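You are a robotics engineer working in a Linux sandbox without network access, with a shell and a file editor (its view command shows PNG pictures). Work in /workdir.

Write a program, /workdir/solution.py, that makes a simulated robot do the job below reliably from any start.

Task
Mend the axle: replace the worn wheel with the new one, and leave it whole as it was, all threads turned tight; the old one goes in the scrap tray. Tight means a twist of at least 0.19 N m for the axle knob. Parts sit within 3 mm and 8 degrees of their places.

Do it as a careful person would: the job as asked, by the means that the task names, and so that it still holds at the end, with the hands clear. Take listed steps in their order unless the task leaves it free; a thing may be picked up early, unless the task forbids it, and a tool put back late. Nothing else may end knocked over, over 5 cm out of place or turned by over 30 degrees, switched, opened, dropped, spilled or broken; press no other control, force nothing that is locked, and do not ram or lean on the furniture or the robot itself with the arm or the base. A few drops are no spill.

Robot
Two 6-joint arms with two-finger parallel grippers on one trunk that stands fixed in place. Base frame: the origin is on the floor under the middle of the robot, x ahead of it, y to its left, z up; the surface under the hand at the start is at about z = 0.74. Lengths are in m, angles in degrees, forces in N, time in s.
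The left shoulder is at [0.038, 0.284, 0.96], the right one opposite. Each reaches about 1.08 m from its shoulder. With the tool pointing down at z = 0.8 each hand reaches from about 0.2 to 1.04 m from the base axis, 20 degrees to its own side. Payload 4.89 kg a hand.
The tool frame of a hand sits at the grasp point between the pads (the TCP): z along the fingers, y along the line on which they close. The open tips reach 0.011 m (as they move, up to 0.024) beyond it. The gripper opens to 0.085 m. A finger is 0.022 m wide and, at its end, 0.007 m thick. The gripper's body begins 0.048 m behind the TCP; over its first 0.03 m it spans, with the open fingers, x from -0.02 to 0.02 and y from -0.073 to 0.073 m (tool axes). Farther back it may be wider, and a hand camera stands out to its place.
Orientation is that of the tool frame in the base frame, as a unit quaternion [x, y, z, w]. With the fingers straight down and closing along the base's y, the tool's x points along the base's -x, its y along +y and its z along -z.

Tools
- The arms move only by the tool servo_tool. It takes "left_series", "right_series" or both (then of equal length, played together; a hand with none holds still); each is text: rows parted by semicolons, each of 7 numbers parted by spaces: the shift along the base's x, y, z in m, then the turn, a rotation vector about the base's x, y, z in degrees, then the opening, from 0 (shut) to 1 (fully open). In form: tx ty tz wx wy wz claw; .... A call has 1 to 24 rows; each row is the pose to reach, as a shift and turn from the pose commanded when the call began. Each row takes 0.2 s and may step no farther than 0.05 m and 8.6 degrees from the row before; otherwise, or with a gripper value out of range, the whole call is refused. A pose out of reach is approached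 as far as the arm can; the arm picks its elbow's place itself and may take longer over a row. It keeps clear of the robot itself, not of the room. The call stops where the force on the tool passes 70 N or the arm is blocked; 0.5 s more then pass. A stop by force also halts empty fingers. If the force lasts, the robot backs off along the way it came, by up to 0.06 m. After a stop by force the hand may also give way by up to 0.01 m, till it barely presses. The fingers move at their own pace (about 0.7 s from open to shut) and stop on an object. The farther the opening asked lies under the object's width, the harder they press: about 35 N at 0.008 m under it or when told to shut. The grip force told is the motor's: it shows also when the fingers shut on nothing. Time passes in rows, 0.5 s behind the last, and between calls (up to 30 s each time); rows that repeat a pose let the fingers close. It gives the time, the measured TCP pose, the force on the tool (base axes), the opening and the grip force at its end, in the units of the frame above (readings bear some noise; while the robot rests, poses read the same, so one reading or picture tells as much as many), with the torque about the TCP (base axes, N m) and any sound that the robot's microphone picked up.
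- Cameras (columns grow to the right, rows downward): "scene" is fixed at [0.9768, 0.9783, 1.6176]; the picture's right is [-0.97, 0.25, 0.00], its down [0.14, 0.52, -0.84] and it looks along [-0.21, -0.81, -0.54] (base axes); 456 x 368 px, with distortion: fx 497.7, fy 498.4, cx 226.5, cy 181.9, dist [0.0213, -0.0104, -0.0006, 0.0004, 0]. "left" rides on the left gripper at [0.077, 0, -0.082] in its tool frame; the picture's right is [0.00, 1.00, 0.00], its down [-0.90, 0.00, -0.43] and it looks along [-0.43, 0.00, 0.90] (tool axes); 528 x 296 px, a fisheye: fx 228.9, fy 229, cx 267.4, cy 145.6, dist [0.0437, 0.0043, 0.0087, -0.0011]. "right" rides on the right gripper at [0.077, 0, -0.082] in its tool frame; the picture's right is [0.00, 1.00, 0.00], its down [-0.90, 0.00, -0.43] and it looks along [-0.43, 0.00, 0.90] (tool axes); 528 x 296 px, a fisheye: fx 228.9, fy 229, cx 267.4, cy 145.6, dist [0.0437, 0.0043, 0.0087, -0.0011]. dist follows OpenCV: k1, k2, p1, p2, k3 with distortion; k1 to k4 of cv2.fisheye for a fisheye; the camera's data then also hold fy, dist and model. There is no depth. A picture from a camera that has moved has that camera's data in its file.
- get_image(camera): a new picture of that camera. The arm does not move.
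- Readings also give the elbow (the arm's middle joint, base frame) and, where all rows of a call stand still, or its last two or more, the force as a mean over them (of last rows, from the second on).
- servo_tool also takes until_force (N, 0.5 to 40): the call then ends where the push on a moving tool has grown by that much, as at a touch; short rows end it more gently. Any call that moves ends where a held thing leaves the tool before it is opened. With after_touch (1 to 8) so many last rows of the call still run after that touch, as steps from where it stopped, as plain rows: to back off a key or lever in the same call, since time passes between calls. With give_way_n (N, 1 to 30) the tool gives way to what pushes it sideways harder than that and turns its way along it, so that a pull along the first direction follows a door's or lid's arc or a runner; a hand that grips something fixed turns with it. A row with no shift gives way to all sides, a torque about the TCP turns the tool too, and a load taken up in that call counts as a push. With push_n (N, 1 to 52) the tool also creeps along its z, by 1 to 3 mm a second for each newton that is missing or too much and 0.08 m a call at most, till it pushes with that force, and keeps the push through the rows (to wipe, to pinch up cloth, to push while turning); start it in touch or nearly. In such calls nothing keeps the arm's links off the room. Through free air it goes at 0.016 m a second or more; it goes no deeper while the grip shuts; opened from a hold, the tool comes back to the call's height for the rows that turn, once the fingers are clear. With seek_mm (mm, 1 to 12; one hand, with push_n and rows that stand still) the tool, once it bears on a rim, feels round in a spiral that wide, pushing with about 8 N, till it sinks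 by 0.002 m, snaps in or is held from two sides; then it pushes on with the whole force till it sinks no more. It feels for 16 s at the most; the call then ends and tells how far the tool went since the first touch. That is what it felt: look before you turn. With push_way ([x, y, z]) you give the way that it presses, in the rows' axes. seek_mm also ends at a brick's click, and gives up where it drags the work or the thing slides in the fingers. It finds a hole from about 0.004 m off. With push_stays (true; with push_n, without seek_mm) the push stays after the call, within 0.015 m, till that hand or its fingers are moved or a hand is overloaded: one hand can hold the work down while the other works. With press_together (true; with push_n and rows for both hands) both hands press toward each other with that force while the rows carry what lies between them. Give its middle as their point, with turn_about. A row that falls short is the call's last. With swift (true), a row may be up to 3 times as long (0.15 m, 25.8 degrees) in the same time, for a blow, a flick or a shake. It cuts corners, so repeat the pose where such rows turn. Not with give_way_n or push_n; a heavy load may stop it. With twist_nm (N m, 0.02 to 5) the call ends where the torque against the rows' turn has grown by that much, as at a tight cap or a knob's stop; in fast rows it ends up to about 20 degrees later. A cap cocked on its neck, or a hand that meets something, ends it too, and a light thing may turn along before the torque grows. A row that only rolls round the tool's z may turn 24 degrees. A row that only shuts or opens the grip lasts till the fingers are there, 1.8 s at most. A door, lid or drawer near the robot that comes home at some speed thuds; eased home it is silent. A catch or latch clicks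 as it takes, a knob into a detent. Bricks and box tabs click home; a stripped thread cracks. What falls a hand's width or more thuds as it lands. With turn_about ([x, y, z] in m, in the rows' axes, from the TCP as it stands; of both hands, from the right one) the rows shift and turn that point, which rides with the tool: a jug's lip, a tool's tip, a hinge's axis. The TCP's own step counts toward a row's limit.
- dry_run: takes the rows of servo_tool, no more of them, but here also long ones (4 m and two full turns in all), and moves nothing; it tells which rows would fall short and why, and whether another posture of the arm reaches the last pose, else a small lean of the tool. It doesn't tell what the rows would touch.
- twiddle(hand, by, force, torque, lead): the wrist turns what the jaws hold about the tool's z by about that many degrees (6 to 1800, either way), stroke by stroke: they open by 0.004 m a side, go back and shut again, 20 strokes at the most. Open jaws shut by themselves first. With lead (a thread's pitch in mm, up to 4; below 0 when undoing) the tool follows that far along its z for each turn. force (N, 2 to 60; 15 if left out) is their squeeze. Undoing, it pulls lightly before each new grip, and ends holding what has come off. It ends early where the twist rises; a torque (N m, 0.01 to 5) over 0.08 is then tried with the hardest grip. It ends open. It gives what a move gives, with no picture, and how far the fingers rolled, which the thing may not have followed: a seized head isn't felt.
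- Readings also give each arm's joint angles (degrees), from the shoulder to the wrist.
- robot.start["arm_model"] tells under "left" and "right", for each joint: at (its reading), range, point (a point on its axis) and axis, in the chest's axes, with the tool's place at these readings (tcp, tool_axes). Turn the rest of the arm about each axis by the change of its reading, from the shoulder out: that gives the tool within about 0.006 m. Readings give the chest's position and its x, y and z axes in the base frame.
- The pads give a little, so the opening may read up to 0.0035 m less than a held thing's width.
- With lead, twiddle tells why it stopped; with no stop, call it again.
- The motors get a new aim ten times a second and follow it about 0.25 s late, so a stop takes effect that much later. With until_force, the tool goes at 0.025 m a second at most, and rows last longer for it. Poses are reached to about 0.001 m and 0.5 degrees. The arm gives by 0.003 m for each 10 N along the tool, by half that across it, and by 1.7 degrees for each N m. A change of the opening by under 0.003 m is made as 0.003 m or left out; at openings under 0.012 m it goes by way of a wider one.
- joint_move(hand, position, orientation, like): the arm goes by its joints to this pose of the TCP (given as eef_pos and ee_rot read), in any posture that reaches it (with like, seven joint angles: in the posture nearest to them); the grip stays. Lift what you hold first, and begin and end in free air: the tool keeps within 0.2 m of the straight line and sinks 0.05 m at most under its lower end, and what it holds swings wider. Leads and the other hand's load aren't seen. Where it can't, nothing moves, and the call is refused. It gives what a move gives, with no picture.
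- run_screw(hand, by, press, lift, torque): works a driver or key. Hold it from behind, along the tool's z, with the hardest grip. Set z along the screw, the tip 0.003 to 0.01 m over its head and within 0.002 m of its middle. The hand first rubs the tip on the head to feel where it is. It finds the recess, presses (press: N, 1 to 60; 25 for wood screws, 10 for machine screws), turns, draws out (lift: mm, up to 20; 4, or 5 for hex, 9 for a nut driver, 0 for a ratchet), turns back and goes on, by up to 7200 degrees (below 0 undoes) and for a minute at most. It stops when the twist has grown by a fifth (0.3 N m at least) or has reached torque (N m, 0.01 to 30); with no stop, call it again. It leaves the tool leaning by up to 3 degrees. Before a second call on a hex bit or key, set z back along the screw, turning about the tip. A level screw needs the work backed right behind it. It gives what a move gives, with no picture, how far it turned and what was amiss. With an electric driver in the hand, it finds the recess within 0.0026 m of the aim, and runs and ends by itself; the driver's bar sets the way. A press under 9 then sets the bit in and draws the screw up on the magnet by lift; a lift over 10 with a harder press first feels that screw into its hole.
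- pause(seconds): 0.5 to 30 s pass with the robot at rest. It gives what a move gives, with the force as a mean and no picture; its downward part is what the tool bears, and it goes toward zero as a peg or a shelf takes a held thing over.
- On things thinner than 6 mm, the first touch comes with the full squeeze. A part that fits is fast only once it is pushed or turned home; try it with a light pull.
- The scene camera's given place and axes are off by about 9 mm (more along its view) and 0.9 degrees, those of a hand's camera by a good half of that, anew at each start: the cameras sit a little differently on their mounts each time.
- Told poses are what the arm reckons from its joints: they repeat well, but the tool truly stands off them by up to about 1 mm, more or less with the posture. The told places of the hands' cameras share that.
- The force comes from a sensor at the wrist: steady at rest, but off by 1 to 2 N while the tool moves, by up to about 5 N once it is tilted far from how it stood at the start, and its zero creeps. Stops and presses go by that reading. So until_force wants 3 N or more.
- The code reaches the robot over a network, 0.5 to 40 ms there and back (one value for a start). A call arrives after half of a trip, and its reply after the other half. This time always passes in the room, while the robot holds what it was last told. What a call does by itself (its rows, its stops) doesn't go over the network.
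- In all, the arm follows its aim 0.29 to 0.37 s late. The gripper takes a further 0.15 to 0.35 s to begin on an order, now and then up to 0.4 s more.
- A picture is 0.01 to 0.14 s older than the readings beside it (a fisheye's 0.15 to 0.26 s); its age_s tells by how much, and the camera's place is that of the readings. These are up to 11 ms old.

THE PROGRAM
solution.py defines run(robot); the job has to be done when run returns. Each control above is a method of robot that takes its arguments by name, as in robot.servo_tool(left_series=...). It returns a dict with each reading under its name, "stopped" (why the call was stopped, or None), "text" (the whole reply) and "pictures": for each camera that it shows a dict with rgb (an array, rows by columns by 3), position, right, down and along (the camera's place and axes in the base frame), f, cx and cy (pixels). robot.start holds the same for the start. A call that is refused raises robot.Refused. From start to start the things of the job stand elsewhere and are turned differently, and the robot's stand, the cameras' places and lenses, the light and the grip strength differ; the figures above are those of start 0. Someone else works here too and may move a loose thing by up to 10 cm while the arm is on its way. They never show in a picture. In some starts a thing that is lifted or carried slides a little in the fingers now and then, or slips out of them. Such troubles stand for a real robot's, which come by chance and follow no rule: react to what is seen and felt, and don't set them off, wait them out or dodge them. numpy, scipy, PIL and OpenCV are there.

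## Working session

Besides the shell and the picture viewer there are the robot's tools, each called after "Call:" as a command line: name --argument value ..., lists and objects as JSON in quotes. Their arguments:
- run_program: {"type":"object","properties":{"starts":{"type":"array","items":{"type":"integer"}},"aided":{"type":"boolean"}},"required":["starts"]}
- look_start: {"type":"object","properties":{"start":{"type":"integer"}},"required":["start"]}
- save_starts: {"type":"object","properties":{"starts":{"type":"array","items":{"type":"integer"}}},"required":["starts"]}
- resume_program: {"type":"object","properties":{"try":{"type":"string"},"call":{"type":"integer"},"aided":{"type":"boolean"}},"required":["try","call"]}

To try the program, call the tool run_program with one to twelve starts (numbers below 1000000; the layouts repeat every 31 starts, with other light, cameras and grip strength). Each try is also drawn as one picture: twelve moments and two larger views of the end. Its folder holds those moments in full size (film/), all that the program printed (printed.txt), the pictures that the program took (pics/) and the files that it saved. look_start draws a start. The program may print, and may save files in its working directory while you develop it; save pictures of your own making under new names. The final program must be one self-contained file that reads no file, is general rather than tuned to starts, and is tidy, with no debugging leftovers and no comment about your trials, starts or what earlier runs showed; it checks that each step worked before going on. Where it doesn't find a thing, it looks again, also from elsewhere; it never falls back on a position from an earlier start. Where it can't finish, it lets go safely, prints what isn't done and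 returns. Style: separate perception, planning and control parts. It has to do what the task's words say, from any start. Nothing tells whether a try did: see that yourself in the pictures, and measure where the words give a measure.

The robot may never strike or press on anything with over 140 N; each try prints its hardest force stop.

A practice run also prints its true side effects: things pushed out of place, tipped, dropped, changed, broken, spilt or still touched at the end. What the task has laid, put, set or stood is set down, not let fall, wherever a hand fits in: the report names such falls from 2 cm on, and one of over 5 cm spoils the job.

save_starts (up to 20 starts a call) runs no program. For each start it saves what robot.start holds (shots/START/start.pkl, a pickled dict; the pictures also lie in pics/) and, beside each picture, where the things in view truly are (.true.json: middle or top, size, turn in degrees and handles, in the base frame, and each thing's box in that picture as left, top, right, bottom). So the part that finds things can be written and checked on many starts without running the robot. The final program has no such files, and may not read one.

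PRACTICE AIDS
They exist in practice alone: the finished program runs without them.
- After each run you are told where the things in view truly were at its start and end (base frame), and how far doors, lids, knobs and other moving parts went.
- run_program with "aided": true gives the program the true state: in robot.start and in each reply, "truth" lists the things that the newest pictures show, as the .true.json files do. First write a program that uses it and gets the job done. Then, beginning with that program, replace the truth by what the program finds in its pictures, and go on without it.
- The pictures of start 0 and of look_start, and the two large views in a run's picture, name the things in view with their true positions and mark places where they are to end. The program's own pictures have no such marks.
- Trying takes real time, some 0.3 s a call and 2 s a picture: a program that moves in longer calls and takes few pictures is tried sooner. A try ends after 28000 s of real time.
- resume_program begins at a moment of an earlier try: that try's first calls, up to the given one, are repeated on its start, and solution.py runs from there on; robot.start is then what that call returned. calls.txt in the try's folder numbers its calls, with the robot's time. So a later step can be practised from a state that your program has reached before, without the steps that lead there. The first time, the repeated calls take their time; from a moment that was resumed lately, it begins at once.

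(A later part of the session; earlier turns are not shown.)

```bash
cd /workdir && cat src/10_perception.py src/12_rings.py
```

```text
# ======================================================================================
# Perception
# ======================================================================================

# Hue, its tolerance and the least saturation, once the table's grey is taken as white.
HUES = {"red": (3, 9, 0.35), "orange": (21, 10, 0.42), "brown": (26, 13, 0.22),
        "yellow": (55, 13, 0.35), "blue": (216, 14, 0.26)}
WORK_AREA = grid(np.arange(0.25, 1.2, 0.005), np.arange(-0.6, 0.6, 0.005))


def ramp(x, low, high):
    return np.clip((x - low) / (high - low), 0, 1)


def lookup(image, pixels, outside=0.0):
    """Bilinear values of an image at pixel positions (..., 2)."""
    u, v = pixels[..., 0], pixels[..., 1]
    rows, cols = image.shape[:2]
    inside = (u >= 0) & (u < cols - 1) & (v >= 0) & (v < rows - 1)
    u, v = np.where(inside, u, 0), np.where(inside, v, 0)
    j, i = u.astype(int), v.astype(int)
    a, b = u - j, v - i
    value = ((1 - b) * ((1 - a) * image[i, j] + a * image[i, j + 1])
             + b * ((1 - a) * image[i + 1, j] + a * image[i + 1, j + 1]))
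    return np.where(inside, value, outside)


class View:
    """One picture with its camera model and colour maps.

    mount corrects the told camera pose: a shift and a rotation vector in the camera's axes.
    """

    def __init__(self, picture, mount=None, fingers=None):
        self.fisheye = picture.get("model") == "fisheye"
        self.focal = np.array([picture["f"], picture.get("fy", picture["f"])])
        self.middle = np.array([picture["cx"], picture["cy"]])
        self.dist = np.pad(np.asarray(picture.get("dist", ()), float), (0, 5))
        self.told_position = np.asarray(picture["position"], float)
        axes = np.array([picture["right"], picture["down"], picture["along"]], float).T
        self.told_axes = Rotation.from_matrix(axes).as_matrix()
        self.remount(np.zeros(6) if mount is None else mount)
        rgb = np.asarray(picture["rgb"], np.float32)
        self.rgb = rgb / self._table_colour(rgb)
        self.grey = self.rgb.mean(2)
        self.open = self._open_pixels(fingers)
        self._maps = {}

    def remount(self, mount):
        self.position = self.told_position + self.told_axes @ mount[:3]
        self.axes = self.told_axes @ Rotation.from_rotvec(mount[3:]).as_matrix()

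    def project(self, points):
        c = (points - self.position) @ self.axes
        k = self.dist
        if self.fisheye:
            r = np.maximum(np.hypot(c[..., 0], c[..., 1]), 1e-9)
            t = np.minimum(np.arctan2(r, c[..., 2]), 1.7)
            t2 = t * t
            xy = c[..., :2] * (t * (1 + t2 * (k[0] + t2 * (k[1] + t2 * (k[2] + t2 * k[3])))) / r)[..., None]
        else:
            xy = c[..., :2] / np.maximum(c[..., 2:], 1e-3)
            r2 = np.minimum((xy * xy).sum(-1, keepdims=True), 1.5)
            xy = xy * (1 + r2 * (k[0] + r2 * (k[1] + r2 * k[4])))
        return xy * self.focal + self.middle

    def pixels_per_metre(self, point):
        return self.focal[0] / np.linalg.norm(point - self.position, axis=-1)

    def _table_colour(self, rgb):
        area = grid(np.linspace(0.35, 1.05, 60), np.linspace(-0.45, 0.45, 60), [NOMINAL_TABLE])
        pixels = self.project(area)
        colours = np.stack([lookup(rgb[..., k], pixels) for k in range(3)], -1)
        colours = colours[(colours.min(1) > 45) & (colours.min(1) > 0.8 * colours.max(1))]
        return np.median(colours, 0).astype(np.float32) if len(colours) > 20 else np.float32(128)

    def _open_pixels(self, fingers):
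        """1 where the picture shows the room, 0 on the lens's rim and on the hand's own balls."""
        mask = np.ones(self.grey.shape, np.float32)
        if self.fisheye:
            v, u = np.indices(mask.shape)
            mask[np.hypot(u - self.middle[0], v - self.middle[1]) > 0.49 * mask.shape[1]] = 0
        for *centre, radius in () if fingers is None else fingers:
            u, v = np.round(self.project(np.array(centre))).astype(int)
            cv2.circle(mask, (int(u), int(v)), int(radius * self.pixels_per_metre(np.array(centre))), 0, -1)
        return mask

    def colour(self, name, blur=0.0):
        """How well each pixel fits a named colour, from 0 to 1."""
        key = name, round(float(blur), 1)
        if key not in self._maps:
            self._maps[key] = (cv2.GaussianBlur(self.colour(name), (0, 0), key[1]) if key[1]
                               else self._classify(name).astype(np.float32))
        return self._maps[key]

    def _classify(self, name):
        hue, saturation, value = cv2.split(cv2.cvtColor(cv2.GaussianBlur(self.rgb, (0, 0), 0.7), cv2.COLOR_RGB2HSV))
        if name == "white":
            return ramp(value, 1.12, 1.3) * ramp(saturation, 0.26, 0.18)
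        if name == "table":
            return ramp(saturation, 0.16, 0.1) * ramp(value, 0.45, 0.6) * ramp(value, 1.45, 1.3)
        if name == "grey":
            around = cv2.medianBlur(np.clip(128 * value, 0, 255).astype(np.uint8), 41) / 128
            return ramp(np.abs(value - around), 0.1, 0.25) * ramp(saturation, 0.3, 0.2)
        aim, tolerance, least = HUES[name]
        fit = (ramp(np.abs((hue - aim + 180) % 360 - 180), 1.25 * tolerance, 0.75 * tolerance)
               * ramp(saturation, least - 0.06, least + 0.06) * ramp(value, 0.15, 0.25))
        if name == "orange":
            return fit * ramp(value, 0.6, 0.9)
        return fit * ramp(value, 1.25, 1.05) if name == "brown" else fit

    def channel(self, name, blur):
        """A picture in which the edges of a part of this colour have a step of about 1."""
        key = "channel", name, round(float(blur), 1)
        if key not in self._maps:
            r, g, b = cv2.split(cv2.GaussianBlur(self.rgb, (0, 0), key[2]))
            self._maps[key] = {"grey": lambda: 2.5 * np.log((r + g + b) / 3 + 0.2),
                               "yellow": lambda: 3.0 * ((r + g) / 2 - b),
                               "orange": lambda: 2.5 * (r - b),
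                               "brown": lambda: 6.0 * (r - b)}[name]()
        return self._maps[key]

    def shows(self, name, points, blur=0.0):
        pixels = self.project(points)
        return lookup(self.colour(name, blur), pixels) * lookup(self.open, pixels)

    def sees(self, points):
        return lookup(self.open, self.project(points))


def find_axle(views, table):
    """Where the knob, the wheels and the jig line up over one another in all views."""
    marks = [("orange", KNOB_TOP - 0.006, 2.0), ("blue", JIG_HEIGHT / 2, 1.0)]
    marks += [("yellow", seat + shape.height / 2, 0.7) for shape, seat in STACK if shape is WHEEL]
    votes = {name: np.zeros(len(WORK_AREA)) for name in ("orange", "blue", "yellow")}
    for view in views:
        blur = 0.012 * view.pixels_per_metre(np.array([0.75, 0, table]))
        for name, height, weight in marks:
            votes[name] += weight * np.sqrt(view.shows(name, lift(WORK_AREA, table + height), blur) + 1e-4)
    score = np.cbrt(votes["orange"] * votes["blue"] * votes["yellow"])
    return WORK_AREA[score.argmax()].copy() if score.max() > 0.7 else None


def find_jig(views, world):
    """The jig's yaw: the one at which its block and its two ears cover the most blue."""
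    outline = np.vstack([grid([-0.028, 0.028], span(0.044, 0.011), [JIG_HEIGHT]),
                         grid(span(0.028, 0.007), [-0.044, 0.044], [JIG_HEIGHT]),
                         grid([-0.007, 0.007], [-0.064, -0.056, 0.056, 0.064], [0.005])])
    poses = grid(world.axle[:1], world.axle[1:], np.arange(-90.0, 90, 3))
    points = placed(outline, poses, world.table)
    return poses[sum(view.shows("blue", points, 1.0).mean(-1) for view in views).argmax()]


def fit_pose(score, candidates, steps):
    """The best of the candidate poses (x, y, yaw), refined on ever finer grids."""
    values = np.concatenate([score(c, steps[0][0]) for c in np.array_split(candidates, len(candidates) // 3000 + 1)])
    pose = candidates[values.argmax()]
    for shift, turn in steps:
        near = pose + grid(span(3 * shift, shift), span(3 * shift, shift), span(3 * turn, turn))
        values = score(near, shift)
        pose = near[values.argmax()]
    return pose, values.max()


def find_leaflet(views, world):
    """The pose at which the leaflet's front is white and its surround is not."""
    def front(across, upward):
        uv = np.array(list(product(across, upward)), float)
        return np.c_[uv[:, 0] * LEAFLET_HALF, LEAFLET_SECTION[0] + uv[:, 1:] * np.diff(LEAFLET_SECTION[:2], axis=0)]

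    along, up = np.linspace(-0.94, 0.94, 9), np.linspace(0.04, 0.96, 6)
    inside = front(along, up)
    outside = np.vstack([front(along, (-0.06, 1.06)), front((-1.09, 1.09), up)])
    slope = np.diff(LEAFLET_SECTION[:2], axis=0)[0]

    def score(poses, step):
        middle, normal = np.moveaxis(placed(np.array([inside.mean(0), inside.mean(0) + [0, -slope[1], slope[0]]]),
                                            poses, world.table), -2, 0)
        total = 0
        for view in views:
            blur = max(0.4 * step * view.pixels_per_metre(np.array([*world.axle, world.table])), 1)
            facing = ramp((unit(view.position - middle) * unit(normal - middle)).sum(-1), 0.05, 0.4)
            within, around = placed(inside, poses, world.table), placed(outside, poses, world.table)
            white = view.shows("white", within, blur) - view.shows("table", within, blur) * 0.5
            total = total + facing * (white.mean(-1) - 0.8 * view.shows("white", around, blur).mean(-1))
        return total

    candidates = grid(span(0.51, 0.03), span(0.51, 0.03), np.arange(-180.0, 180, 12)) + [*world.axle, 0]
    candidates = candidates[np.hypot(*(candidates[:, :2] - world.axle).T) > 0.12]
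    pose, value = fit_pose(score, candidates, ((0.03, 6), (0.012, 3), (0.004, 1)))
    return pose if value > 0.15 else None


def find_tray(views, world):
    """The pose at which the tray's outline holds the most red and the least table."""
    middle = world.table + TRAY_HEIGHT / 2
    red = sum(view.shows("red", lift(WORK_AREA, middle), 4) for view in views).astype(np.float32)
    red = cv2.blur(red.reshape(len(np.unique(WORK_AREA[:, 0])), -1), (15, 15)).ravel()
    if red.max() < 0.15:
        return None
    spot = WORK_AREA[red.argmax()]
    points = lift(spot + grid(span(0.132, 0.006), span(0.132, 0.006)), middle)
    views = sorted(views, key=lambda view: -view.shows("red", points).sum())[:4]
    evidence = [view.shows("red", points, 1) - view.shows("table", points, 1) for view in views]

    def score(poses, _):
        axes = np.stack([heading(poses[:, 2]), heading(poses[:, 2] + 90)], -1)
        x, y = np.moveaxis((points - lift(poses[:, None, :2], middle)) @ axes, -1, 0)
        total = 0
        for view, shown in zip(views, evidence):
            rays = points - view.position
            dx, dy = np.moveaxis(rays / rays[:, 2:] * TRAY_HEIGHT / 2 @ axes, -1, 0)
            corner = (np.abs(x * dy - y * dx) - TRAY_HALF[0] * np.abs(dy) - TRAY_HALF[1] * np.abs(dx)) / np.hypot(dx, dy)
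            outside = np.max([np.abs(x) - np.abs(dx) - TRAY_HALF[0], np.abs(y) - np.abs(dy) - TRAY_HALF[1], corner], 0)
            total = total + ramp(outside, 0.004, -0.004) @ shown
        return total

    candidates = grid(span(0.048, 0.012), span(0.048, 0.012), np.arange(-90.0, 90, 15)) + [*spot, 0]
    return fit_pose(score, candidates, ((0.004, 4), (0.001, 1)))[0]


def ring_edges(view, shape, centres, axes):
    """The edges that a part shows to a view, for N poses at once.

    Gives a list of (channel, sign, weight, points, outward), the arrays being (N, K, 3).
    """
    centres, axes = centres[:, None], axes[:, None]
    sight = view.position - centres
    underside = (sight * axes).sum(-1, keepdims=True) < 0
    axes = np.where(underside, -axes, axes)
    aside = sight - (sight * axes).sum(-1, keepdims=True) * axes + [1e-7, 2e-7, 3e-7]
    front = unit(aside)
    side = np.cross(axes, front)
    limb = np.arccos(np.minimum(shape.radius / np.linalg.norm(aside, axis=-1, keepdims=True), 1))

    def arc(radius, height, angles):
        radial = np.cos(angles) * front + np.sin(angles) * side
        points = centres + height * axes + radius * radial
        outward = unit(np.cross(np.cross(axes, radial), view.position - points))
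        return points, outward * np.where((outward * radial).sum(-1, keepdims=True) < 0, -1, 1)

    def shares(n):
        return ((np.arange(n) + 0.5) / n)[None, :, None]

    core, depth = shape.radius - shape.rounding, shape.height - shape.boss - 2 * shape.rounding
    level = shape.height / 2 - shape.rounding - shape.boss * underside
    edges = [(channel, sign, 1.0, *arc(radius, level if radius == core else shape.height / 2, 2 * np.pi * shares(20)))
             for radius, channel, sign in shape.circles]
    far = arc(core, level - depth * (limb > 0), np.maximum(limb, 0.3) * (2 * shares(12) - 1))
    near = arc(core, level, limb + (2 * np.pi - 2 * limb) * shares(12))
    heights = level - depth * np.tile(shares(3), (1, 2, 1))
    angles = limb * np.repeat([-1, 1], 3)[None, :, None]
    flanks = arc(core, heights, angles)[0], np.cos(angles) * front + np.sin(angles) * side
    points, outward = (np.concatenate(x, 1) for x in zip(far, near, flanks))
    sign, weight = (0, 1.0) if shape.colour == "grey" else (1, 1.5)
    return edges + [(shape.colour, sign, weight, points + shape.rounding * outward, outward)]


def signed_step(step, sign):
    """How well a step in a channel, inside less outside, fits the sign that is expected."""
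    return np.abs(step) if sign == 0 else np.maximum(sign * step, -0.3 * sign * step)


def ring_score(views, shape, centres, axes, blur=0.8):
    """From 0 to 1 for each pose: how much of the part's edges the views show there."""
    total = count = 0
    for view in views:
        reach = (0.7 + blur) / view.pixels_per_metre(centres)[:, None, None]
        for channel, sign, weight, points, outward in ring_edges(view, shape, centres, axes):
            inner, outer = view.project(points - reach * outward), view.project(points + reach * outward)
            image = view.channel(channel, blur)
            seen = lookup(view.open, inner) * lookup(view.open, outer)
            step = signed_step(lookup(image, inner) - lookup(image, outer), sign)
            total = total + weight * (seen * np.tanh(2 * step)).mean(1)
            count = count + weight * (0.25 + 0.75 * seen.mean(1))
    return total / count


def edge_marks(view, shape, centre, axis, reach):
    """Per edge point of a part: the nearest real edge's pixel, its normal and a weight."""
    marks = []
    offsets = np.arange(-reach - 1, reach + 1.01, 0.25)
    for channel, sign, weight, points, outward in ring_edges(view, shape, centre[None], axis[None]):
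        pixels = view.project(points[0])
        normals = unit(view.project(points[0] + 1e-4 * outward[0]) - pixels)
        scan = pixels[:, None] + offsets[:, None] * normals[:, None]
        values = lookup(view.channel(channel, 0.6), scan)
        steps = signed_step(values[:, :-8] - values[:, 8:], sign)
        middles = offsets[4:-4]
        peak = (steps * np.exp(-0.5 * (middles / reach) ** 2)).argmax(1)
        strength = steps[np.arange(len(peak)), peak]
        crest = np.maximum(steps - 0.6 * strength[:, None], 1e-9) * (np.abs(middles - middles[peak, None]) < 1.6)
        shift = (crest * middles).sum(1) / crest.sum(1)
        trust = weight * ramp(strength, 0.06, 0.5) * lookup(view.open, scan).min(1)
        marks.append(np.c_[pixels + shift[:, None] * normals, normals, trust])
    return np.vstack(marks)


def refine_ring(views, shape, centre, axis, shifts, turns=()):
    """Fit a part's pose to the edges, moving it along shifts and turning it about turns."""
    shifts, turns = np.reshape(shifts, (-1, 3)), np.reshape(turns, (-1, 3))
    for reach in (3, 2, 1.5):
        marks = [edge_marks(view, shape, centre, axis, reach) for view in views]

        def moved(x):
            return (centre + 0.001 * x[:len(shifts)] @ shifts,
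                    Rotation.from_rotvec(0.02 * x[len(shifts):] @ turns).apply(axis))

        def misses(x):
            c, a = moved(x)
            out = [0.05 * x]
            for view, mark in zip(views, marks):
                points = np.vstack([edge[3][0] for edge in ring_edges(view, shape, c[None], a[None])])
                out.append(((view.project(points) - mark[:, :2]) * mark[:, 2:4]).sum(1) * np.sqrt(mark[:, 4]))
            return np.concatenate(out)

        centre, axis = moved(least_squares(misses, np.zeros(len(shifts) + len(turns)), loss="soft_l1",
                                           f_scale=0.4, max_nfev=8).x)
    return centre, axis


LEVEL = np.eye(3)[:2]


def best_pose(views, shape, centres, axes, step):
    """The best of many poses that lie about step apart."""
    blur = np.clip(0.45 * step * max(view.pixels_per_metre(centres.mean(0)) for view in views), 0.8, 2.5)
    pieces = np.array_split(np.arange(len(centres)), len(centres) // 1500 + 1)
    best = np.concatenate([ring_score(views, shape, centres[i], axes[i], blur) for i in pieces]).argmax()
    return centres[best], axes[best]


def score_at(views, shape, centre, axis):
    return ring_score(views, shape, centre[None], axis[None])[0]


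def find_near(views, shape, guess, axis, reach):
    """A part within reach of guess, at its height and with about this axis: centre, axis and score."""
    centres = guess + lift(grid(span(reach, 0.0015), span(reach, 0.0015)), 0)
    centre, _ = best_pose(views, shape, centres, np.tile(axis, (len(centres), 1)), 0.0015)
    centre, axis = refine_ring(views, shape, centre, axis, LEVEL, UP)
    return centre, axis, score_at(views, shape, centre, axis)
```

```bash
cd /workdir && cat src/14_parts.py
```

```text
SURE = 0.45         # a ring score from which on a part counts as seen
SLIDE = 0.014       # how far a part may slide in the jaws and still be held


def find_any_way_up(views, shape, guess, reach, world):
    """A part within reach of guess, standing or lying on the ground there: centre, axis and score."""
    spots = guess + lift(grid(span(reach, 0.002), span(reach, 0.002)), 0)
    fits = []
    for axes, sign in product((UP[None], heading(np.arange(0.0, 180, 15))), (1, -1) if shape.boss else (1,)):
        centres = np.repeat(spots, len(axes), 0)
        centres[:, 2] = world.ground(guess) + middle_height(shape, axes[0])
        centre, axis = best_pose(views, shape, centres, np.tile(sign * axes, (len(spots), 1)), 0.002)
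        centre, axis = refine_ring(views, shape, centre, axis, LEVEL, UP)
        fits.append((centre, axis, score_at(views, shape, centre, axis)))
    return max(fits, key=lambda fit: fit[2])


def find_slide(view, shape, centre, axis):
    """How far a held part shows over where it is thought to be."""
    slides = span(SLIDE, 0.0005)
    scores = ring_score([view], shape, centre + np.outer(slides, UP), np.tile(axis, (len(slides), 1)))
    return slides[(scores + 0.08 * (np.abs(slides) < 0.002)).argmax()]


def stray_spots(view, world, part):
    """Places at which a view shows a spot of the part's colour that no known thing explains."""
    shape, ball = part.shape, np.hypot(part.shape.radius, part.shape.height / 2)
    points = lift(WORK_AREA, world.table + shape.height / 2)
    blur = min(0.7 * ball * view.pixels_per_metre(world.on_axle(0)), 12)
    value = view.shows(shape.colour, points, blur)
    for other in world.loose_parts(but=part):
        value[np.linalg.norm(points - other.centre, axis=1) < other.shape.radius + 0.6 * shape.radius] = 0
    image = value.reshape(len(np.unique(WORK_AREA[:, 0])), -1)
    peaks = np.flatnonzero((image == cv2.dilate(image, np.ones((9, 9)))).ravel() & (value > 0.08))
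    peaks = peaks[in_sight(view.position, points[peaks], world)]
    around = points[peaks, None] + (ball + 0.012) * heading(np.arange(0.0, 360, 30))
    alone = view.shows("table", around).mean(1) + view.shows("red", around).mean(1)
    return points[peaks[np.argsort(-alone * np.sqrt(value[peaks]))[:5]]]


def find_strays(view, world, part):
    """What may be the part, the likeliest first: centre, axis and score."""
    fits = [find_any_way_up([view], part.shape, spot, 0.012, world) for spot in stray_spots(view, world, part)]
    return sorted((fit for fit in fits if fit[2] > 0.6 * SURE), key=lambda fit: -fit[2])


def gone_parts(view, world):
    """The loose parts that a view should show at their places but does not."""
    return [part for part in world.loose_parts()
            if np.linalg.norm(part.centre - view.position) < 0.4 and view.sees(part.centre) > 0.9
            and in_sight(view.position, part.centre, world)
            and find_near([view], part.shape, part.centre, part.axis, 0.009)[2] < 0.6 * SURE]


def seat_score(views, world, part):
    """How well the views show a part on its seat on the axle."""
    centre = world.seated_centre(part)
    fits = [find_near([view], part.shape, centre, UP, 0.0015) for view in views]
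    return np.mean([score * (np.linalg.norm(found - centre) < 0.004) for found, _, score in fits])


def wear(views, world, part):
    """How much more brown than yellow the views show on the rim of a wheel on the axle."""
    total = 0
    for view in views:
        toward = view.position - part.centre
        rim = part.centre + part.shape.radius * heading(np.degrees(np.arctan2(toward[1], toward[0])) + span(40, 10))
        total += np.mean(view.shows("brown", rim) - view.shows("yellow", rim)) * np.hypot(*unit(toward)[:2])
    return total


def bare_table(views, world):
    """Points of the table near the axle around which some view shows nothing but table."""
    spots = world.on_axle(0) + lift(grid(span(0.45, 0.025), span(0.45, 0.025)), 0)
    disc = np.vstack([radius * heading(np.arange(0.0, 360, 30)) for radius in (0.02, 0.045, 0.07)])
    shown = np.max([view.shows("table", spots[:, None] + disc, 1) for view in views], 0)
    return spots[(shown > 0.6).all(1) & (np.linalg.norm(spots[:, :2] - world.axle, axis=1) > 0.125)]


# What may be amiss before a camera is calibrated: the place of a point whose height is
# known, the mount's shift and the mount's turn; and how well one view places that point.
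SPREADS = np.array([0.02, 0.02, 0.0007, 0.004, 0.004, 0.005, 0.007, 0.007, 0.007])
SIGHT_NOISE = 0.0004


def sight_rows(axes, seen):
    """How a point, seen at this place in a camera's axes, moves across the line of sight with the SPREADS."""
    across = np.eye(3) - np.outer(seen, seen) / (seen @ seen)
    return across, across @ np.c_[axes.T, -np.eye(3), np.cross(np.eye(3), seen)] * SPREADS / SIGHT_NOISE


def calibrate(views, part):
    """From one camera's views of a part: the camera's mount, the part's centre and the worst miss."""
    shape, centre = part.shape, part.centre
    top = shape.height / 2 * UP
    rows, misses = [np.eye(9)], [np.zeros(9)]
    for view in views:
        view.remount(np.zeros(6))
        found, axis, _ = find_near([view], shape, centre, part.axis, 0.021)
        found, axis = refine_ring([view], shape, found, axis, np.eye(3))
        if score_at([view], shape, found, axis) > SURE:
            across, row = sight_rows(view.axes, (found + top - view.position) @ view.axes)
            rows.append(row)
            misses.append(across @ ((found - centre) @ view.axes) / SIGHT_NOISE)
    if len(rows) < 5:
        raise Mishap(f"the {shape.name} shows in too few pictures")
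    rows, misses = np.vstack(rows), np.concatenate(misses)
    amiss = np.linalg.lstsq(rows, misses, rcond=None)[0]
    worst = SIGHT_NOISE * np.abs(rows @ amiss - misses)[9:].max()
    return (amiss * SPREADS)[3:], centre + (amiss * SPREADS)[:3], worst
```

```bash
cd /workdir && cat src/32_skills.py
```

```text
TIGHT = 0.32        # the twist that the knob is turned to, in N m
SEATED = 0.52       # the ring score from which on a part counts as seen on the axle
# Where a point lies in tool axes to be looked at from near by or from well above.
CLOSE_UP = ((0.02, 0, 0.09), (0, 0, 0.15))
OVERVIEW = ((-0.02, 0, 0.2), (-0.04, 0, 0.28))


class Worker:
    """Looks and handles parts with one arm at a time; raises Mishap where a step does not work."""

    def __init__(self, robot, world, planner):
        self.robot, self.world, self.planner = robot, world, planner
        self.arms = {side: Arm(robot, side, linkage) for side, linkage in planner.linkages.items()}
        self.arm = self.arms["left"]

    # ---- getting about

    def travel(self, goal, opening=None):
        arm = self.arm
        room = self.planner.room(arm.side, max(arm.width, opening or 0), hold=arm.hold)
        route = room.route(arm.pose, arm.linkage.unwound(goal))
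        if route is None:
            raise OutOfReach("there is no free way for the arm")
        arm.opening = arm.opening if opening is None else opening
        for pose in route:
            if not arm.move(pose):
                raise Mishap(f"the arm stopped on its way: {arm.stopped}")

    def use(self, side):
        """Go on with this arm, once the other one is at home."""
        if side != self.arm.side:
            self.go_home()
            self.arm = self.arms[side]

    def go_home(self):
        if np.abs((self.arm.pose - self.arm.linkage.home) * [1, 1, 1, 0.001, 0.001]).max() > 0.01:
            self.travel(self.arm.linkage.home)

    def get_clear(self):
        """Lift the hand straight out of whatever it is among, letting go of what does not come along."""
        arm, world = self.arm, self.world
        over_axle = np.linalg.norm(arm.pose[:2] - world.axle) < 0.06
        clear = world.table + (AXLE_TIP + 0.065 if over_axle else 0.09)
        for _ in range(3):
            if arm.pose[2] > clear - 0.01 or arm.rise(clear - arm.pose[2]):
                return
            arm.open(arm.width + 0.01)

    def retire(self):
        """Set down what is held, if need be right where the hand is, and go home."""
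        arm = self.arm
        with suppress(Mishap):
            if arm.hold is not None:
                self.put_aside("table")
        with suppress(Mishap):
            if arm.hold is not None:
                arm.feel(arm.pose[2] - self.world.table)
            arm.open(min(arm.width + JAW_PLAY, FULL_OPENING))
            self.get_clear()
            self.go_home()

    # ---- looking

    def scene(self):
        return View(self.robot.get_image(camera="scene")["pictures"]["scene"])

    def look_at(self, point, insides, unlike=None):
        """A view of a point from a pose near the present one, or from another side than unlike."""
        for side in self.arm.side, self.planner.other(self.arm.side):
            poses = self.planner.viewpoints(side, point, insides, (0, 30), 0.025)
            if len(poses):
                self.use(side)
                cost = np.linalg.norm((poses - self.arm.pose) * [1, 1, 1, 0.0005, 0.002], axis=1)
                cost += np.linalg.norm(poses[:, :3] - point, axis=1)
                if unlike is not None:
                    sights = unit(poses[:, :3] + tool_axes(poses) @ CAMERA - point)
                    cost += 2 * sights @ unit(unlike.position - point)
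                self.travel(poses[cost.argmin()], FULL_OPENING)
                return self.arm.look()
        raise OutOfReach("no hand has room to look there")

    def lookouts(self, near):
        """Views of the table, taken one by one, from around a point and then from ever farther off."""
        points = lift(grid(np.linspace(0.4, 1.0, 4), np.linspace(-0.36, 0.36, 4)), self.world.table + 0.1)
        points = [lift(near[:2], self.world.table + 0.1), *sorted(points, key=lambda p: np.linalg.norm(p - near))]
        for number, point in enumerate(points):
            with suppress(OutOfReach):
                view = self.look_at(point, OVERVIEW)
                yield view
                if number < 3:
                    yield self.look_at(point, OVERVIEW, unlike=view)
            if number == 0:
                yield self.scene()

    def calibrate(self, part):
        """Find the true mount of the hand's camera, and the part's place, from views on all sides of it."""
        arm, views = self.arm, []
        poses = self.planner.calibration_poses(arm.side, part.centre + part.shape.height / 2 * UP, 6)
        for pose in poses[::1 if arm.pose[3] < np.mean(poses, 0)[3] else -1]:
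            self.travel(pose, FULL_OPENING)
            views.append(arm.look())
        mount, centre, miss = calibrate(views, part)
        note("calibrated", arm.side, mount * 1000, centre, miss * 1000)
        if miss > 0.002:
            raise Mishap(f"the views of the {part.shape.name} do not agree")
        arm.mount, part.centre = mount, centre
        for view in views:
            view.remount(mount)
        return views

    def inspect(self, part, guess):
        """Look closely for a loose part at guess, and note how it lies if it is there."""
        world, shape = self.world, part.shape
        first = self.look_at(guess, CLOSE_UP)
        centre, axis, score = find_any_way_up([first], shape, guess, 0.024, world)
        note("inspect", guess, centre, axis, score)
        if score < 0.7 * SURE:
            return False
        views = [first, self.look_at(centre, CLOSE_UP, unlike=first)]
        if self.arm.mount is None:
            views = views[1:]
        centre, axis, score = find_any_way_up(views, shape, centre, 0.012, world)
        free = refine_ring(views, shape, centre, axis, np.eye(3), np.eye(3))
        note("inspect", centre, axis, score, free, score_at(views, shape, *free))
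        if len(views) > 1 and score_at(views, shape, *free) > score + 0.1:
            centre, axis, score = *free, score_at(views, shape, *free)
        if score < SURE:
            return False
        part.centre, part.axis, part.place = centre, axis, "tray" if world.in_tray(centre) else "table"
        return True

    def fell_on_axle(self, part):
        """Whether a part that left the jaws by the axle is on its seat."""
        tip = self.world.on_axle(AXLE_TIP)
        if np.linalg.norm(part.centre[:2] - tip[:2]) > 0.15 or part.centre[2] < self.world.table + 0.06:
            return False
        self.use(self.planner.sides[0])
        first = self.look_at(tip, CLOSE_UP[:1])
        score = seat_score([first, self.look_at(tip, CLOSE_UP[:1], unlike=first)], self.world, part)
        note("on axle?", score)
        return score > SEATED

    def search(self, part):
        """Find a part that is not where it was thought to be, and note which of its neighbours are gone too."""
        world = self.world
        if self.fell_on_axle(part):
            part.centre, part.axis, part.place = world.seated_centre(part), UP, "axle"
            return
        for _ in range(2):
            tried = []
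            for number, view in enumerate(self.lookouts(part.centre)):
                for other in gone_parts(view, world) if number == 0 else ():
                    note("gone", other.shape.name, other.centre)
                    other.place = "lost"
                for centre, _, score in find_strays(view, world, part)[:2]:
                    note("stray", centre, score)
                    if all(np.linalg.norm(centre - spot) > 0.02 for spot in tried):
                        tried.append(centre)
                        with suppress(OutOfReach):
                            if self.inspect(part, centre):
                                return
        raise GiveUp(f"the {part.shape.name} is nowhere to be seen")

    # ---- handling

    def take(self, move):
        """Grip a part and lift it clear of its place."""
        part, planner = move.hold.part, self.planner
        self.use(move.side)
        arm, shape = self.arm, part.shape
        rise = planner.rise(part.place, part.centre, shape)
        self.travel(shifted(move.pose, rise * UP), shape.width + JAW_PLAY)
        if part.place != "axle":
            centre, axis, score = find_near([arm.look()], shape, part.centre, part.axis, 0.018)
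            note("confirm", shape.name, centre, (centre - part.centre) * 1000, score)
            if score < SURE:
                raise Mishap(f"the {shape.name} is not where it was")
            part.centre, part.axis = centre, axis
            move = planner.grip(arm.side, part, move.hold.pitch, -0.004, move.pose[3:4])
            if move is None:
                raise Mishap(f"there is no room to grip the {shape.name}")
        if not arm.move(shifted(move.pose, rise * UP)) or not arm.move(move.pose, step=0.007, until_force=GUARD):
            raise Mishap(f"the hand met something on its way to the {shape.name}: {arm.stopped}")
        arm.grip(shape)
        arm.hold = replace(move.hold, middle=(part.centre - arm.pose[:3]) @ tool_axes(arm.pose) * [1, 0, 1])
        part.place = "hand"
        if not arm.rise(rise) or not arm.holds(shape):
            raise Mishap(f"the {shape.name} did not come up: {arm.stopped}")

    def follow_slide(self, view):
        """See whether the held part has slid in the jaws, and reckon with that from here on."""
        arm, hold = self.arm, self.arm.hold
        arm.check_hold()
        slide = find_slide(view, hold.part.shape, hold.centre(arm.pose), hold.axis(arm.pose))
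        note("slide", hold.part.shape.name, slide * 1000)
        if abs(slide) > 0.0027:
            hold.middle = hold.middle + slide * UP @ tool_axes(arm.pose)

    def hover(self, place, spot):
        """Bring the held part over its place; gives the pose at which it will come to rest."""
        arm = self.arm
        pose = self.planner.release(arm.side, arm.hold, place, spot)
        if pose is None:
            raise Mishap(f"there is no room to put the {arm.hold.part.shape.name} down")
        self.travel(shifted(pose, self.planner.rise(place, arm.hold.centre(pose), arm.hold.part.shape) * UP))
        return pose

    def put(self, place, spot=None):
        """Set the held part down on the axle, in the tray or at a spot of the table."""
        arm, hold, part = self.arm, self.arm.hold, self.arm.hold.part
        self.hover(place, spot)
        view = arm.look()
        self.follow_slide(view)
        if place == "tray":
            self.follow_tray(view)
        pose = self.hover(place, spot)
        above, centre = arm.pose[2], hold.centre(pose)
        if place == "axle":
            self.thread_on(pose)
        elif not self.set_down(pose):
            if spot is not None:
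                self.planner.strike_spot(spot)
            raise Mishap(f"the {part.shape.name} did not come to rest where it should")
        note("put", part.shape.name, place, (arm.pose - pose)[:3] * 1000)
        part.centre, part.axis, part.place = centre, hold.axis(pose), place
        arm.open(part.shape.width + self.planner.release_play(place))
        if not arm.rise(above - arm.pose[2]):
            raise Mishap(f"the hand caught on something as it left the {part.shape.name}")

    def put_aside(self, goal):
        spot = self.planner.resting_spot(self.arm.side, self.arm.hold, goal)
        if spot is None:
            raise Mishap("there is no free spot on the table")
        self.put("table", spot)

    def follow_tray(self, view):
        """Place the tray anew from over it, going after it if it has been moved."""
        for _ in range(4):
            tray = find_tray([view], self.world)
            tray = find_tray([self.scene()], self.world) if tray is None else tray
            note("tray", self.world.tray, tray)
            if tray is None:
                break
            moved = np.linalg.norm(tray[:2] - self.world.tray[:2])
            self.world.tray = tray
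            if moved < 0.012:
                return
            self.hover("tray", None)
            view = self.arm.look()
        raise Mishap("the tray is not where it was")

    def is_down(self, pose):
        """Whether the held part, or else the fingertips under it, are as low as the part would be at pose."""
        arm, hold = self.arm, self.arm.hold
        arm.check_hold()
        shape, over = hold.part.shape, arm.pose[2] - pose[2]
        ground = hold.centre(pose)[2] - hold.resting_height
        if over < 0.0025 or arm.pose[2] - fingertip_drop(shape, arm.pose[4]) < ground + TIP_GAP + 0.0015:
            return True
        if over > SLIDE:
            return False
        slide = find_slide(arm.look(), shape, hold.centre(arm.pose), hold.axis(arm.pose))
        note("down?", over * 1000, slide * 1000)
        return abs(over + slide) < 0.003

    def set_down(self, pose):
        """Lower the held part until it bears; False if that is not on the ground, where the hand is at pose."""
        return self.arm.feel(self.arm.pose[2] - pose[2], beyond=SLIDE) and self.is_down(pose)

    def thread_on(self, pose):
        """Bring the held part down over the axle's tip and on to its seat, where the hand is at pose."""
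        arm, shape = self.arm, self.arm.hold.part.shape
        over_tip = arm.hold.centre(arm.pose)[2] - shape.height / 2 - self.world.on_axle(AXLE_TIP)[2]
        arm.move(np.r_[pose[:2], arm.pose[2] - over_tip + 0.012, pose[3:]], step=0.007, until_force=TOUCH)
        touched = arm.feel(0.012, beyond=0.004)
        for _ in range(3):
            if not touched:
                arm.feel(arm.pose[2] - pose[2], beyond=SLIDE, force=GUARD)
            note("thread", (arm.pose - pose)[:3] * 1000, touched)
            if self.is_down(pose):
                return
            arm.seek()
            note("seek", (arm.pose - pose)[:3] * 1000, arm.stopped)
            touched = False
        raise Mishap(f"the {shape.name} does not go down to its seat")

    # ---- the knob

    def knob_top(self):
        """The height of the knob's top, felt with the shut fingers."""
        arm = self.arm
        poses = poses_around(self.world.on_axle(KNOB_TOP), tip_reach(0) * UP, arm.pose[3], 0)
        self.travel(shifted(poses[0], 0.035 * UP), 0.0)
        arm.open(0.0)
        if not arm.feel(0.035, beyond=0.015):
            raise Mishap("the knob is not to be felt")
        top = arm.pose[2] - tip_reach(0)
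        note("knob top", top)
        arm.rise(0.045)
        return top

    def grip_knob(self, knob, start):
        """Grip the knob at the start (0) or the end (1) of the longest free roll; gives that roll's angle."""
        arm = self.arm
        pose = poses_around(knob.centre, good_grip(KNOB, 0), arm.pose[3], 0)[0]
        ends = self.planner.stroke(arm.side, pose)
        if np.linalg.norm(arm.pose[:3] - pose[:3]) < 0.01:
            arm.open(KNOB.width + JAW_PLAY)
            arm.roll(ends[start] - arm.pose[3])
        else:
            self.travel(np.r_[pose[:3] + HOVER * UP, ends[start], 0], KNOB.width + JAW_PLAY)
        if not arm.move(np.r_[pose[:3], ends[start], 0], step=0.007, until_force=GUARD):
            raise Mishap(f"the hand met something on its way to the knob: {arm.stopped}")
        arm.grip(KNOB)
        return ends[1] - ends[0]

    def unscrew(self, knob):
        """Turn the knob off its thread and leave it lying on the axle's tip."""
        arm, free = self.arm, self.world.seated_centre(knob)[2]
        turned = 0
        while turned < 2 * 360 * THREAD_LENGTH / THREAD_LEAD:
            angle = self.grip_knob(knob, 0)
            if not arm.roll(angle):
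                raise Mishap(f"the knob does not turn: {arm.stopped}")
            turned += angle
            knob.centre[2] = min(knob.centre[2] + THREAD_LEAD * angle / 360, free)
            note("unscrew", turned, arm.pose, arm.twist, arm.width)
            if knob.centre[2] >= free and arm.rise(0.004, GUARD):
                arm.feel(0.004)
                arm.open(KNOB.width + JAW_PLAY)
                return self.get_clear()
        raise Mishap("the knob does not come off its thread")

    def screw_down(self, knob):
        """Turn the knob down its thread until it begins to bear."""
        arm, home = self.arm, self.world.seated_centre(knob)[2] - THREAD_LENGTH
        turned = snags = 0
        while turned < 2 * 360 * THREAD_LENGTH / THREAD_LEAD and snags < 3:
            angle = self.grip_knob(knob, 1)
            end = knob.centre[2] - THREAD_LEAD * angle / 360
            yaw = arm.pose[3]
            bears = not arm.roll(-angle, 23.0 if end > home + 0.001 else 8.0, push_n=5, twist_nm=0.12)
            turned, snags = turned + yaw - arm.pose[3], snags + bears
            knob.centre[2] = max(knob.centre[2] - THREAD_LEAD * (yaw - arm.pose[3]) / 360, home)
            note("screw", turned, arm.pose, arm.twist, arm.stopped)
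            if bears and knob.centre[2] < home + 0.002:
                return
        raise Mishap("the knob does not take the thread")

    def tighten(self, knob):
        """Turn the knob on in small steps until the wrist reads the twist wanted."""
        arm = self.arm
        self.grip_knob(knob, 1)
        arm.open(KNOB.width + JAW_PLAY)
        slack = arm.twist
        arm.grip(KNOB)
        for _ in range(20):
            arm.roll(-np.clip((TIGHT - (arm.twist - slack)) / 0.04, 2, 4), 2.0)
            note("tighten", arm.pose[3], arm.twist, slack)
            if arm.twist - slack >= TIGHT:
                arm.open(KNOB.width + JAW_PLAY)
                return self.get_clear()
        raise Mishap("the knob does not get tight")
```

```bash
cd /workdir && cat src/40_task.py src/30_control.py
```

```text
# ======================================================================================
# The task
# ======================================================================================

ATTEMPTS = 10


class Job:
    """The steps of the job in their order, each tried again where it does not work."""

    def __init__(self, robot):
        self.robot, self.world = robot, World()
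        self.planner = Planner(self.world, robot.start)
        self.worker = Worker(robot, self.world, self.planner)
        self.views = [View(picture) for picture in robot.start["pictures"].values()]
        self.knob = self.worn = self.new = None
        self.failures = 0   # of the present step

    def steps(self):
        return (("finding the axle", self.find_axle), ("measuring the axle", self.measure_axle),
                ("finding the wheels and the tray", self.find_things), ("undoing the knob", self.undo_knob),
                ("taking the axle apart", self.take_apart), ("scrapping the worn wheel", self.scrap),
                ("putting the axle together", self.put_together), ("tightening the knob", self.do_up_knob),
                ("checking the tray", self.check_tray))

    def find_axle(self):
        """Place the axle and the leaflet roughly, looking from high over the table until both show."""
        world, arms = self.world, self.worker.arms.values()
        for arm in arms:
            arm.move(arm.linkage.home)
        for arm, x, yaw in ((None, 0, 0), *product(arms, (0.55, 0.75), (0, 150))):
            if arm is not None:
                home = arm.linkage.home
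                arm.move(np.array([x, 0.3 * home[1], home[2] + 0.03, -yaw * np.sign(home[1]), 0]))
                self.views.append(arm.look())
                arm.move(home)
            world.axle = find_axle(self.views, world.table)
            world.leaflet = None if world.axle is None else find_leaflet(self.views, world)
            if world.leaflet is not None:
                break
        if world.axle is None:
            raise GiveUp("the axle is nowhere to be seen")
        world.jig, world.tray = find_jig(self.views, world), find_tray(self.views, world)
        world.parts = [Part(shape, seat, "axle", world.on_axle(seat + shape.height / 2)) for shape, seat in STACK]
        self.knob = world.parts[-1]
        self.planner.choose_main_arm()
        self.worker.use(self.planner.sides[0])

    def place_axle(self, xy):
        self.world.axle = xy.copy()
        for part in self.world.parts:
            part.centre = self.world.on_axle(part.seat + part.shape.height / 2)

    def measure_axle(self):
        """Feel the height of the knob, then calibrate the camera on it and so place the axle exactly."""
        world, worker, knob = self.world, self.worker, self.knob
        first = worker.look_at(knob.centre, OVERVIEW)
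        views = [first, worker.look_at(knob.centre, OVERVIEW, unlike=first)]
        fits = [find_near([view], KNOB, knob.centre, UP, 0.045) for view in views]
        note("knob", fits)
        if min(fit[2] for fit in fits) < 0.7 * SURE:
            raise Mishap("the knob does not show from above")
        self.place_axle(np.mean([fit[0][:2] for fit in fits], 0))
        world.table = worker.knob_top() - KNOB_TOP
        self.place_axle(world.axle)
        views += worker.calibrate(knob)
        self.place_axle(knob.centre[:2])
        for view in views:
            view.remount(worker.arm.mount)
        self.views += views

    def find_things(self):
        """Map the table from the views so far, looking from elsewhere for what they do not show."""
        world, views = self.world, self.views
        if world.leaflet is not None:
            leaflet = find_leaflet(views, world)
            world.leaflet = world.leaflet if leaflet is None else leaflet
        world.jig = find_jig(views[-8:], world)
        lookouts = self.worker.lookouts(world.on_axle(0))
        while (tray := find_tray(views, world)) is None:
            views.append(next(lookouts, None))
            if views[-1] is None:
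                raise GiveUp("the tray is nowhere to be seen")
        world.tray = tray
        self.planner.spots = bare_table(views, world)
        wears = {part: wear(views[-8:], world, part) for part in world.parts if part.shape is WHEEL}
        self.worn = max(wears, key=wears.get)
        self.worn.shape = WORN_WHEEL
        self.new = Part(WHEEL, self.worn.seat, "lost", world.on_axle(0))
        note("things", world.leaflet, world.tray, world.jig, list(wears.values()))
        world.parts.append(self.new)
        for view in views[::-1]:
            for centre, axis, score in find_strays(view, world, self.new):
                note("new", centre, axis, score)
                if score > 0.7:
                    self.new.centre, self.new.axis, self.new.place = centre, axis, "table"
                    return
        self.worker.search(self.new)

    def undo_knob(self):
        """Unscrew the knob; after a failure, first feel whether it is on the axle and how high."""
        worker, knob = self.worker, self.knob
        worker.use(self.planner.sides[0])
        if self.failures:
            knob.centre = lift(self.world.axle, worker.knob_top() - KNOB.height / 2)
        if knob.centre[2] < self.world.on_axle(KNOB_TOP - KNOB.height / 2 - 0.002)[2]:
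            knob.place = "lost"
        else:
            worker.unscrew(knob)

    def over_worn(self):
        return [part for part in self.world.parts if part.seat > self.worn.seat]

    def take_apart(self):
        for part in self.over_worn()[::-1]:
            self.bring(part, "table")

    def scrap(self):
        self.bring(self.worn, "tray")

    def put_together(self):
        for part in self.new, *self.over_worn():
            self.bring(part, "axle")

    def do_up_knob(self):
        """Screw the knob down and tight; after a failure, first take it off and put it on anew."""
        worker, knob = self.worker, self.knob
        if self.failures:
            self.undo_knob()
            self.bring(knob, "table")
            self.bring(knob, "axle")
        worker.use(self.planner.sides[0])
        worker.screw_down(knob)
        worker.tighten(knob)
        if abs(worker.knob_top() - self.world.on_axle(KNOB_TOP)[2]) > 0.002:
            raise Mishap("the knob is not as far down as it was")

    def check_tray(self):
        """See that the worn wheel is in the tray, and put it back if it is not."""
        world, worn = self.world, self.worn
        view = self.worker.look_at(worn.centre, OVERVIEW)
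        tray = find_tray([view], world)
        world.tray = world.tray if tray is None else tray
        centre, _, score = find_near([view], worn.shape, worn.centre, worn.axis, 0.03)
        note("in tray?", tray, centre, score)
        if score < SURE or not world.in_tray(centre):
            worn.place = "lost"
            self.bring(worn, "tray")

    def bring(self, part, goal):
        """Set a part down on the axle, in the tray or on the table, by way of the table where need be."""
        for _ in range(ATTEMPTS):
            if part.place == goal:
                return
            try:
                self.advance(part, goal)
            except Mishap as mishap:
                print(f"Trying again: {mishap}")
                self.recover(part)
        if part.place != goal:
            raise GiveUp(f"the {part.shape.name} could not be put in its place")

    def advance(self, part, goal):
        """Do the next thing that brings a part nearer to its goal."""
        worker = self.worker
        if part.place == "hand":
            return worker.put_aside(goal)
        while lost := [other for other in (part, *self.world.parts) if other.place == "lost"]:
            worker.search(lost[0])
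        if part.place == goal:
            return None
        move = self.planner.next_move(part, goal)
        note("move", part.shape.name, move.side, move.pose, move.hold.pitch, move.place, move.spot)
        worker.use(move.side)
        if worker.arm.mount is None:
            return worker.calibrate(part)
        worker.take(move)
        return worker.put(move.place, move.spot)

    def recover(self, part):
        """Get the hand clear after a mishap; a part that is neither held nor on the axle must be looked for."""
        arm = self.worker.arm
        if arm.hold is not None:
            part.centre = arm.hold.centre(arm.pose)
        if arm.hold is None or not arm.holds(part.shape):
            arm.open(max(arm.width, part.shape.width + 0.01))
        self.worker.get_clear()
        if arm.hold is None and part.place != "axle":
            part.place = "lost"

    def attempt(self, step):
        self.failures = 0
        while self.failures < 3:
            try:
                return step()
            except Mishap as mishap:
                print(f"Trying again: {mishap}")
                self.failures += 1
                self.worker.arm.open(FULL_OPENING)
                self.worker.get_clear()
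        raise GiveUp("it failed three times")


def run(robot):
    job = Job(robot)
    steps = job.steps()
    outcome = "The axle is mended and the worn wheel is in the scrap tray."
    for number, (name, step) in enumerate(steps):
        try:
            note("STEP", name)
            job.attempt(step)
        except (GiveUp, Mishap) as reason:
            outcome = f"Stopped at {name}: {reason}. Not done: {', '.join(name for name, _ in steps[number:])}."
            break
    if job.world.parts:
        job.worker.retire()
    print(outcome)


# ======================================================================================
# Control
# ======================================================================================

SQUEEZE = 0.012     # how far under a part's width the jaws are told to close
TOUCH = 4.0
GUARD = 6.0
JAM = 15.0


class Arm:
    """One arm: its readings and its simple motions."""

    def __init__(self, robot, side, linkage):
        self.robot, self.side, self.linkage = robot, side, linkage
        self.mount = None
        self.hold = None
        self._read(robot.start)
        self.opening = self.width

    def _read(self, reply):
        self.rotation = Rotation.from_quat(reply[f"{self.side}_ee_rot"])
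        _, y, z = self.rotation.as_matrix().T
        yaw = np.degrees(np.arctan2(-y[0], y[1]))
        pitch = np.degrees(np.arctan2(z @ heading(yaw), -z[2]))
        self.pose = self.linkage.unwound([*reply[f"{self.side}_eef_pos"], yaw, pitch])
        self.width = reply[f"{self.side}_width"]
        self.twist = reply[f"{self.side}_wrist_torque"][2]
        self.stopped = reply["stopped"]

    def _play(self, rows, **options):
        """Run rows of shift and turn; False if the robot stopped short."""
        claw = np.clip(self.opening / FULL_OPENING, 0, 1)
        series = "; ".join(" ".join(f"{value:.5f}" for value in (*row, claw)) for row in rows)
        try:
            self._read(self.robot.servo_tool(**{f"{self.side}_series": series}, **options))
        except self.robot.Refused as refusal:
            raise Mishap(f"the robot refused a move: {refusal}") from None
        return not self.stopped

    def move(self, goal, step=0.04, **options):
        """Go straight to a pose; False if the robot stopped short."""
        for _ in range(8):
            change = goal - self.pose
            count = int(max(np.linalg.norm(change[:3]) / step, np.hypot(*change[3:]) / 7.5)) + 1
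            poses = self.pose + np.outer(np.arange(1, min(count, 22) + 1) / count, change)
            turns = (Rotation.from_matrix(tool_axes(poses)) * self.rotation.inv()).as_rotvec(degrees=True)
            if not self._play(np.c_[poses[:, :3] - self.pose[:3], turns], **options):
                return False
            if count <= 22:
                break
        return np.linalg.norm(goal[:3] - self.pose[:3]) < 0.006

    def rise(self, height, force=JAM):
        """Go straight up; False if something holds the hand back."""
        steps = np.linspace(0, height, min(int(height / 0.005), 20) + 2)[1:]
        return self._play(np.outer(steps, [0, 0, 1, 0, 0, 0]), until_force=force)

    def feel(self, depth, beyond=0.008, force=TOUCH):
        """Go straight down, gently near depth, until something is touched; False if nothing is."""
        near = max(depth - 0.008, 0)
        steps = np.r_[np.linspace(0, near, min(int(near / 0.005), 10) + 2), np.linspace(near, max(depth, 0) + beyond, 10)]
        return not self._play(np.outer(np.unique(steps)[1:], [0, 0, -1, 0, 0, 0]), until_force=force)

    def seek(self):
        """Press a held ring down lightly and feel round until it slips over what it bears on."""
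        self._play(np.zeros((3, 6)), push_n=6, seek_mm=5, push_way=[0, 0, -1])

    def roll(self, angle, rate=23.0, **options):
        """Turn about the vertical through the TCP; False if the robot stopped short."""
        steps = np.linspace(0, angle, int(abs(angle) / rate) + 2)
        for first in range(0, len(steps) - 1, 24):
            if not self._play(np.outer(steps[first + 1:first + 25] - steps[first], [0, 0, 0, 0, 0, 1]), **options):
                return False
        return True

    def open(self, opening):
        self.opening, self.hold = opening, None
        self._play(np.zeros((1, 6)))

    def grip(self, shape):
        self.open(shape.width - SQUEEZE)
        if not self.holds(shape):
            raise Mishap(f"the jaws read {1000 * self.width:.0f} mm where the {shape.name} should be")

    def holds(self, shape):
        return self.opening < shape.width and abs(self.width - shape.width) < 0.004

    def check_hold(self):
        if not self.holds(self.hold.part.shape):
            raise Mishap(f"the {self.hold.part.shape.name} has left the jaws")

    def look(self):
        """A view from the hand's camera, taken at rest."""
        self._read(self.robot.pause(seconds=0.5))
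        fingers = self.linkage.balls(self.pose[None], hand_balls(self.width))[1][0, :FINGER_BALLS]
        return View(self.robot.get_image(camera=self.side)["pictures"][self.side], self.mount, fingers)
```

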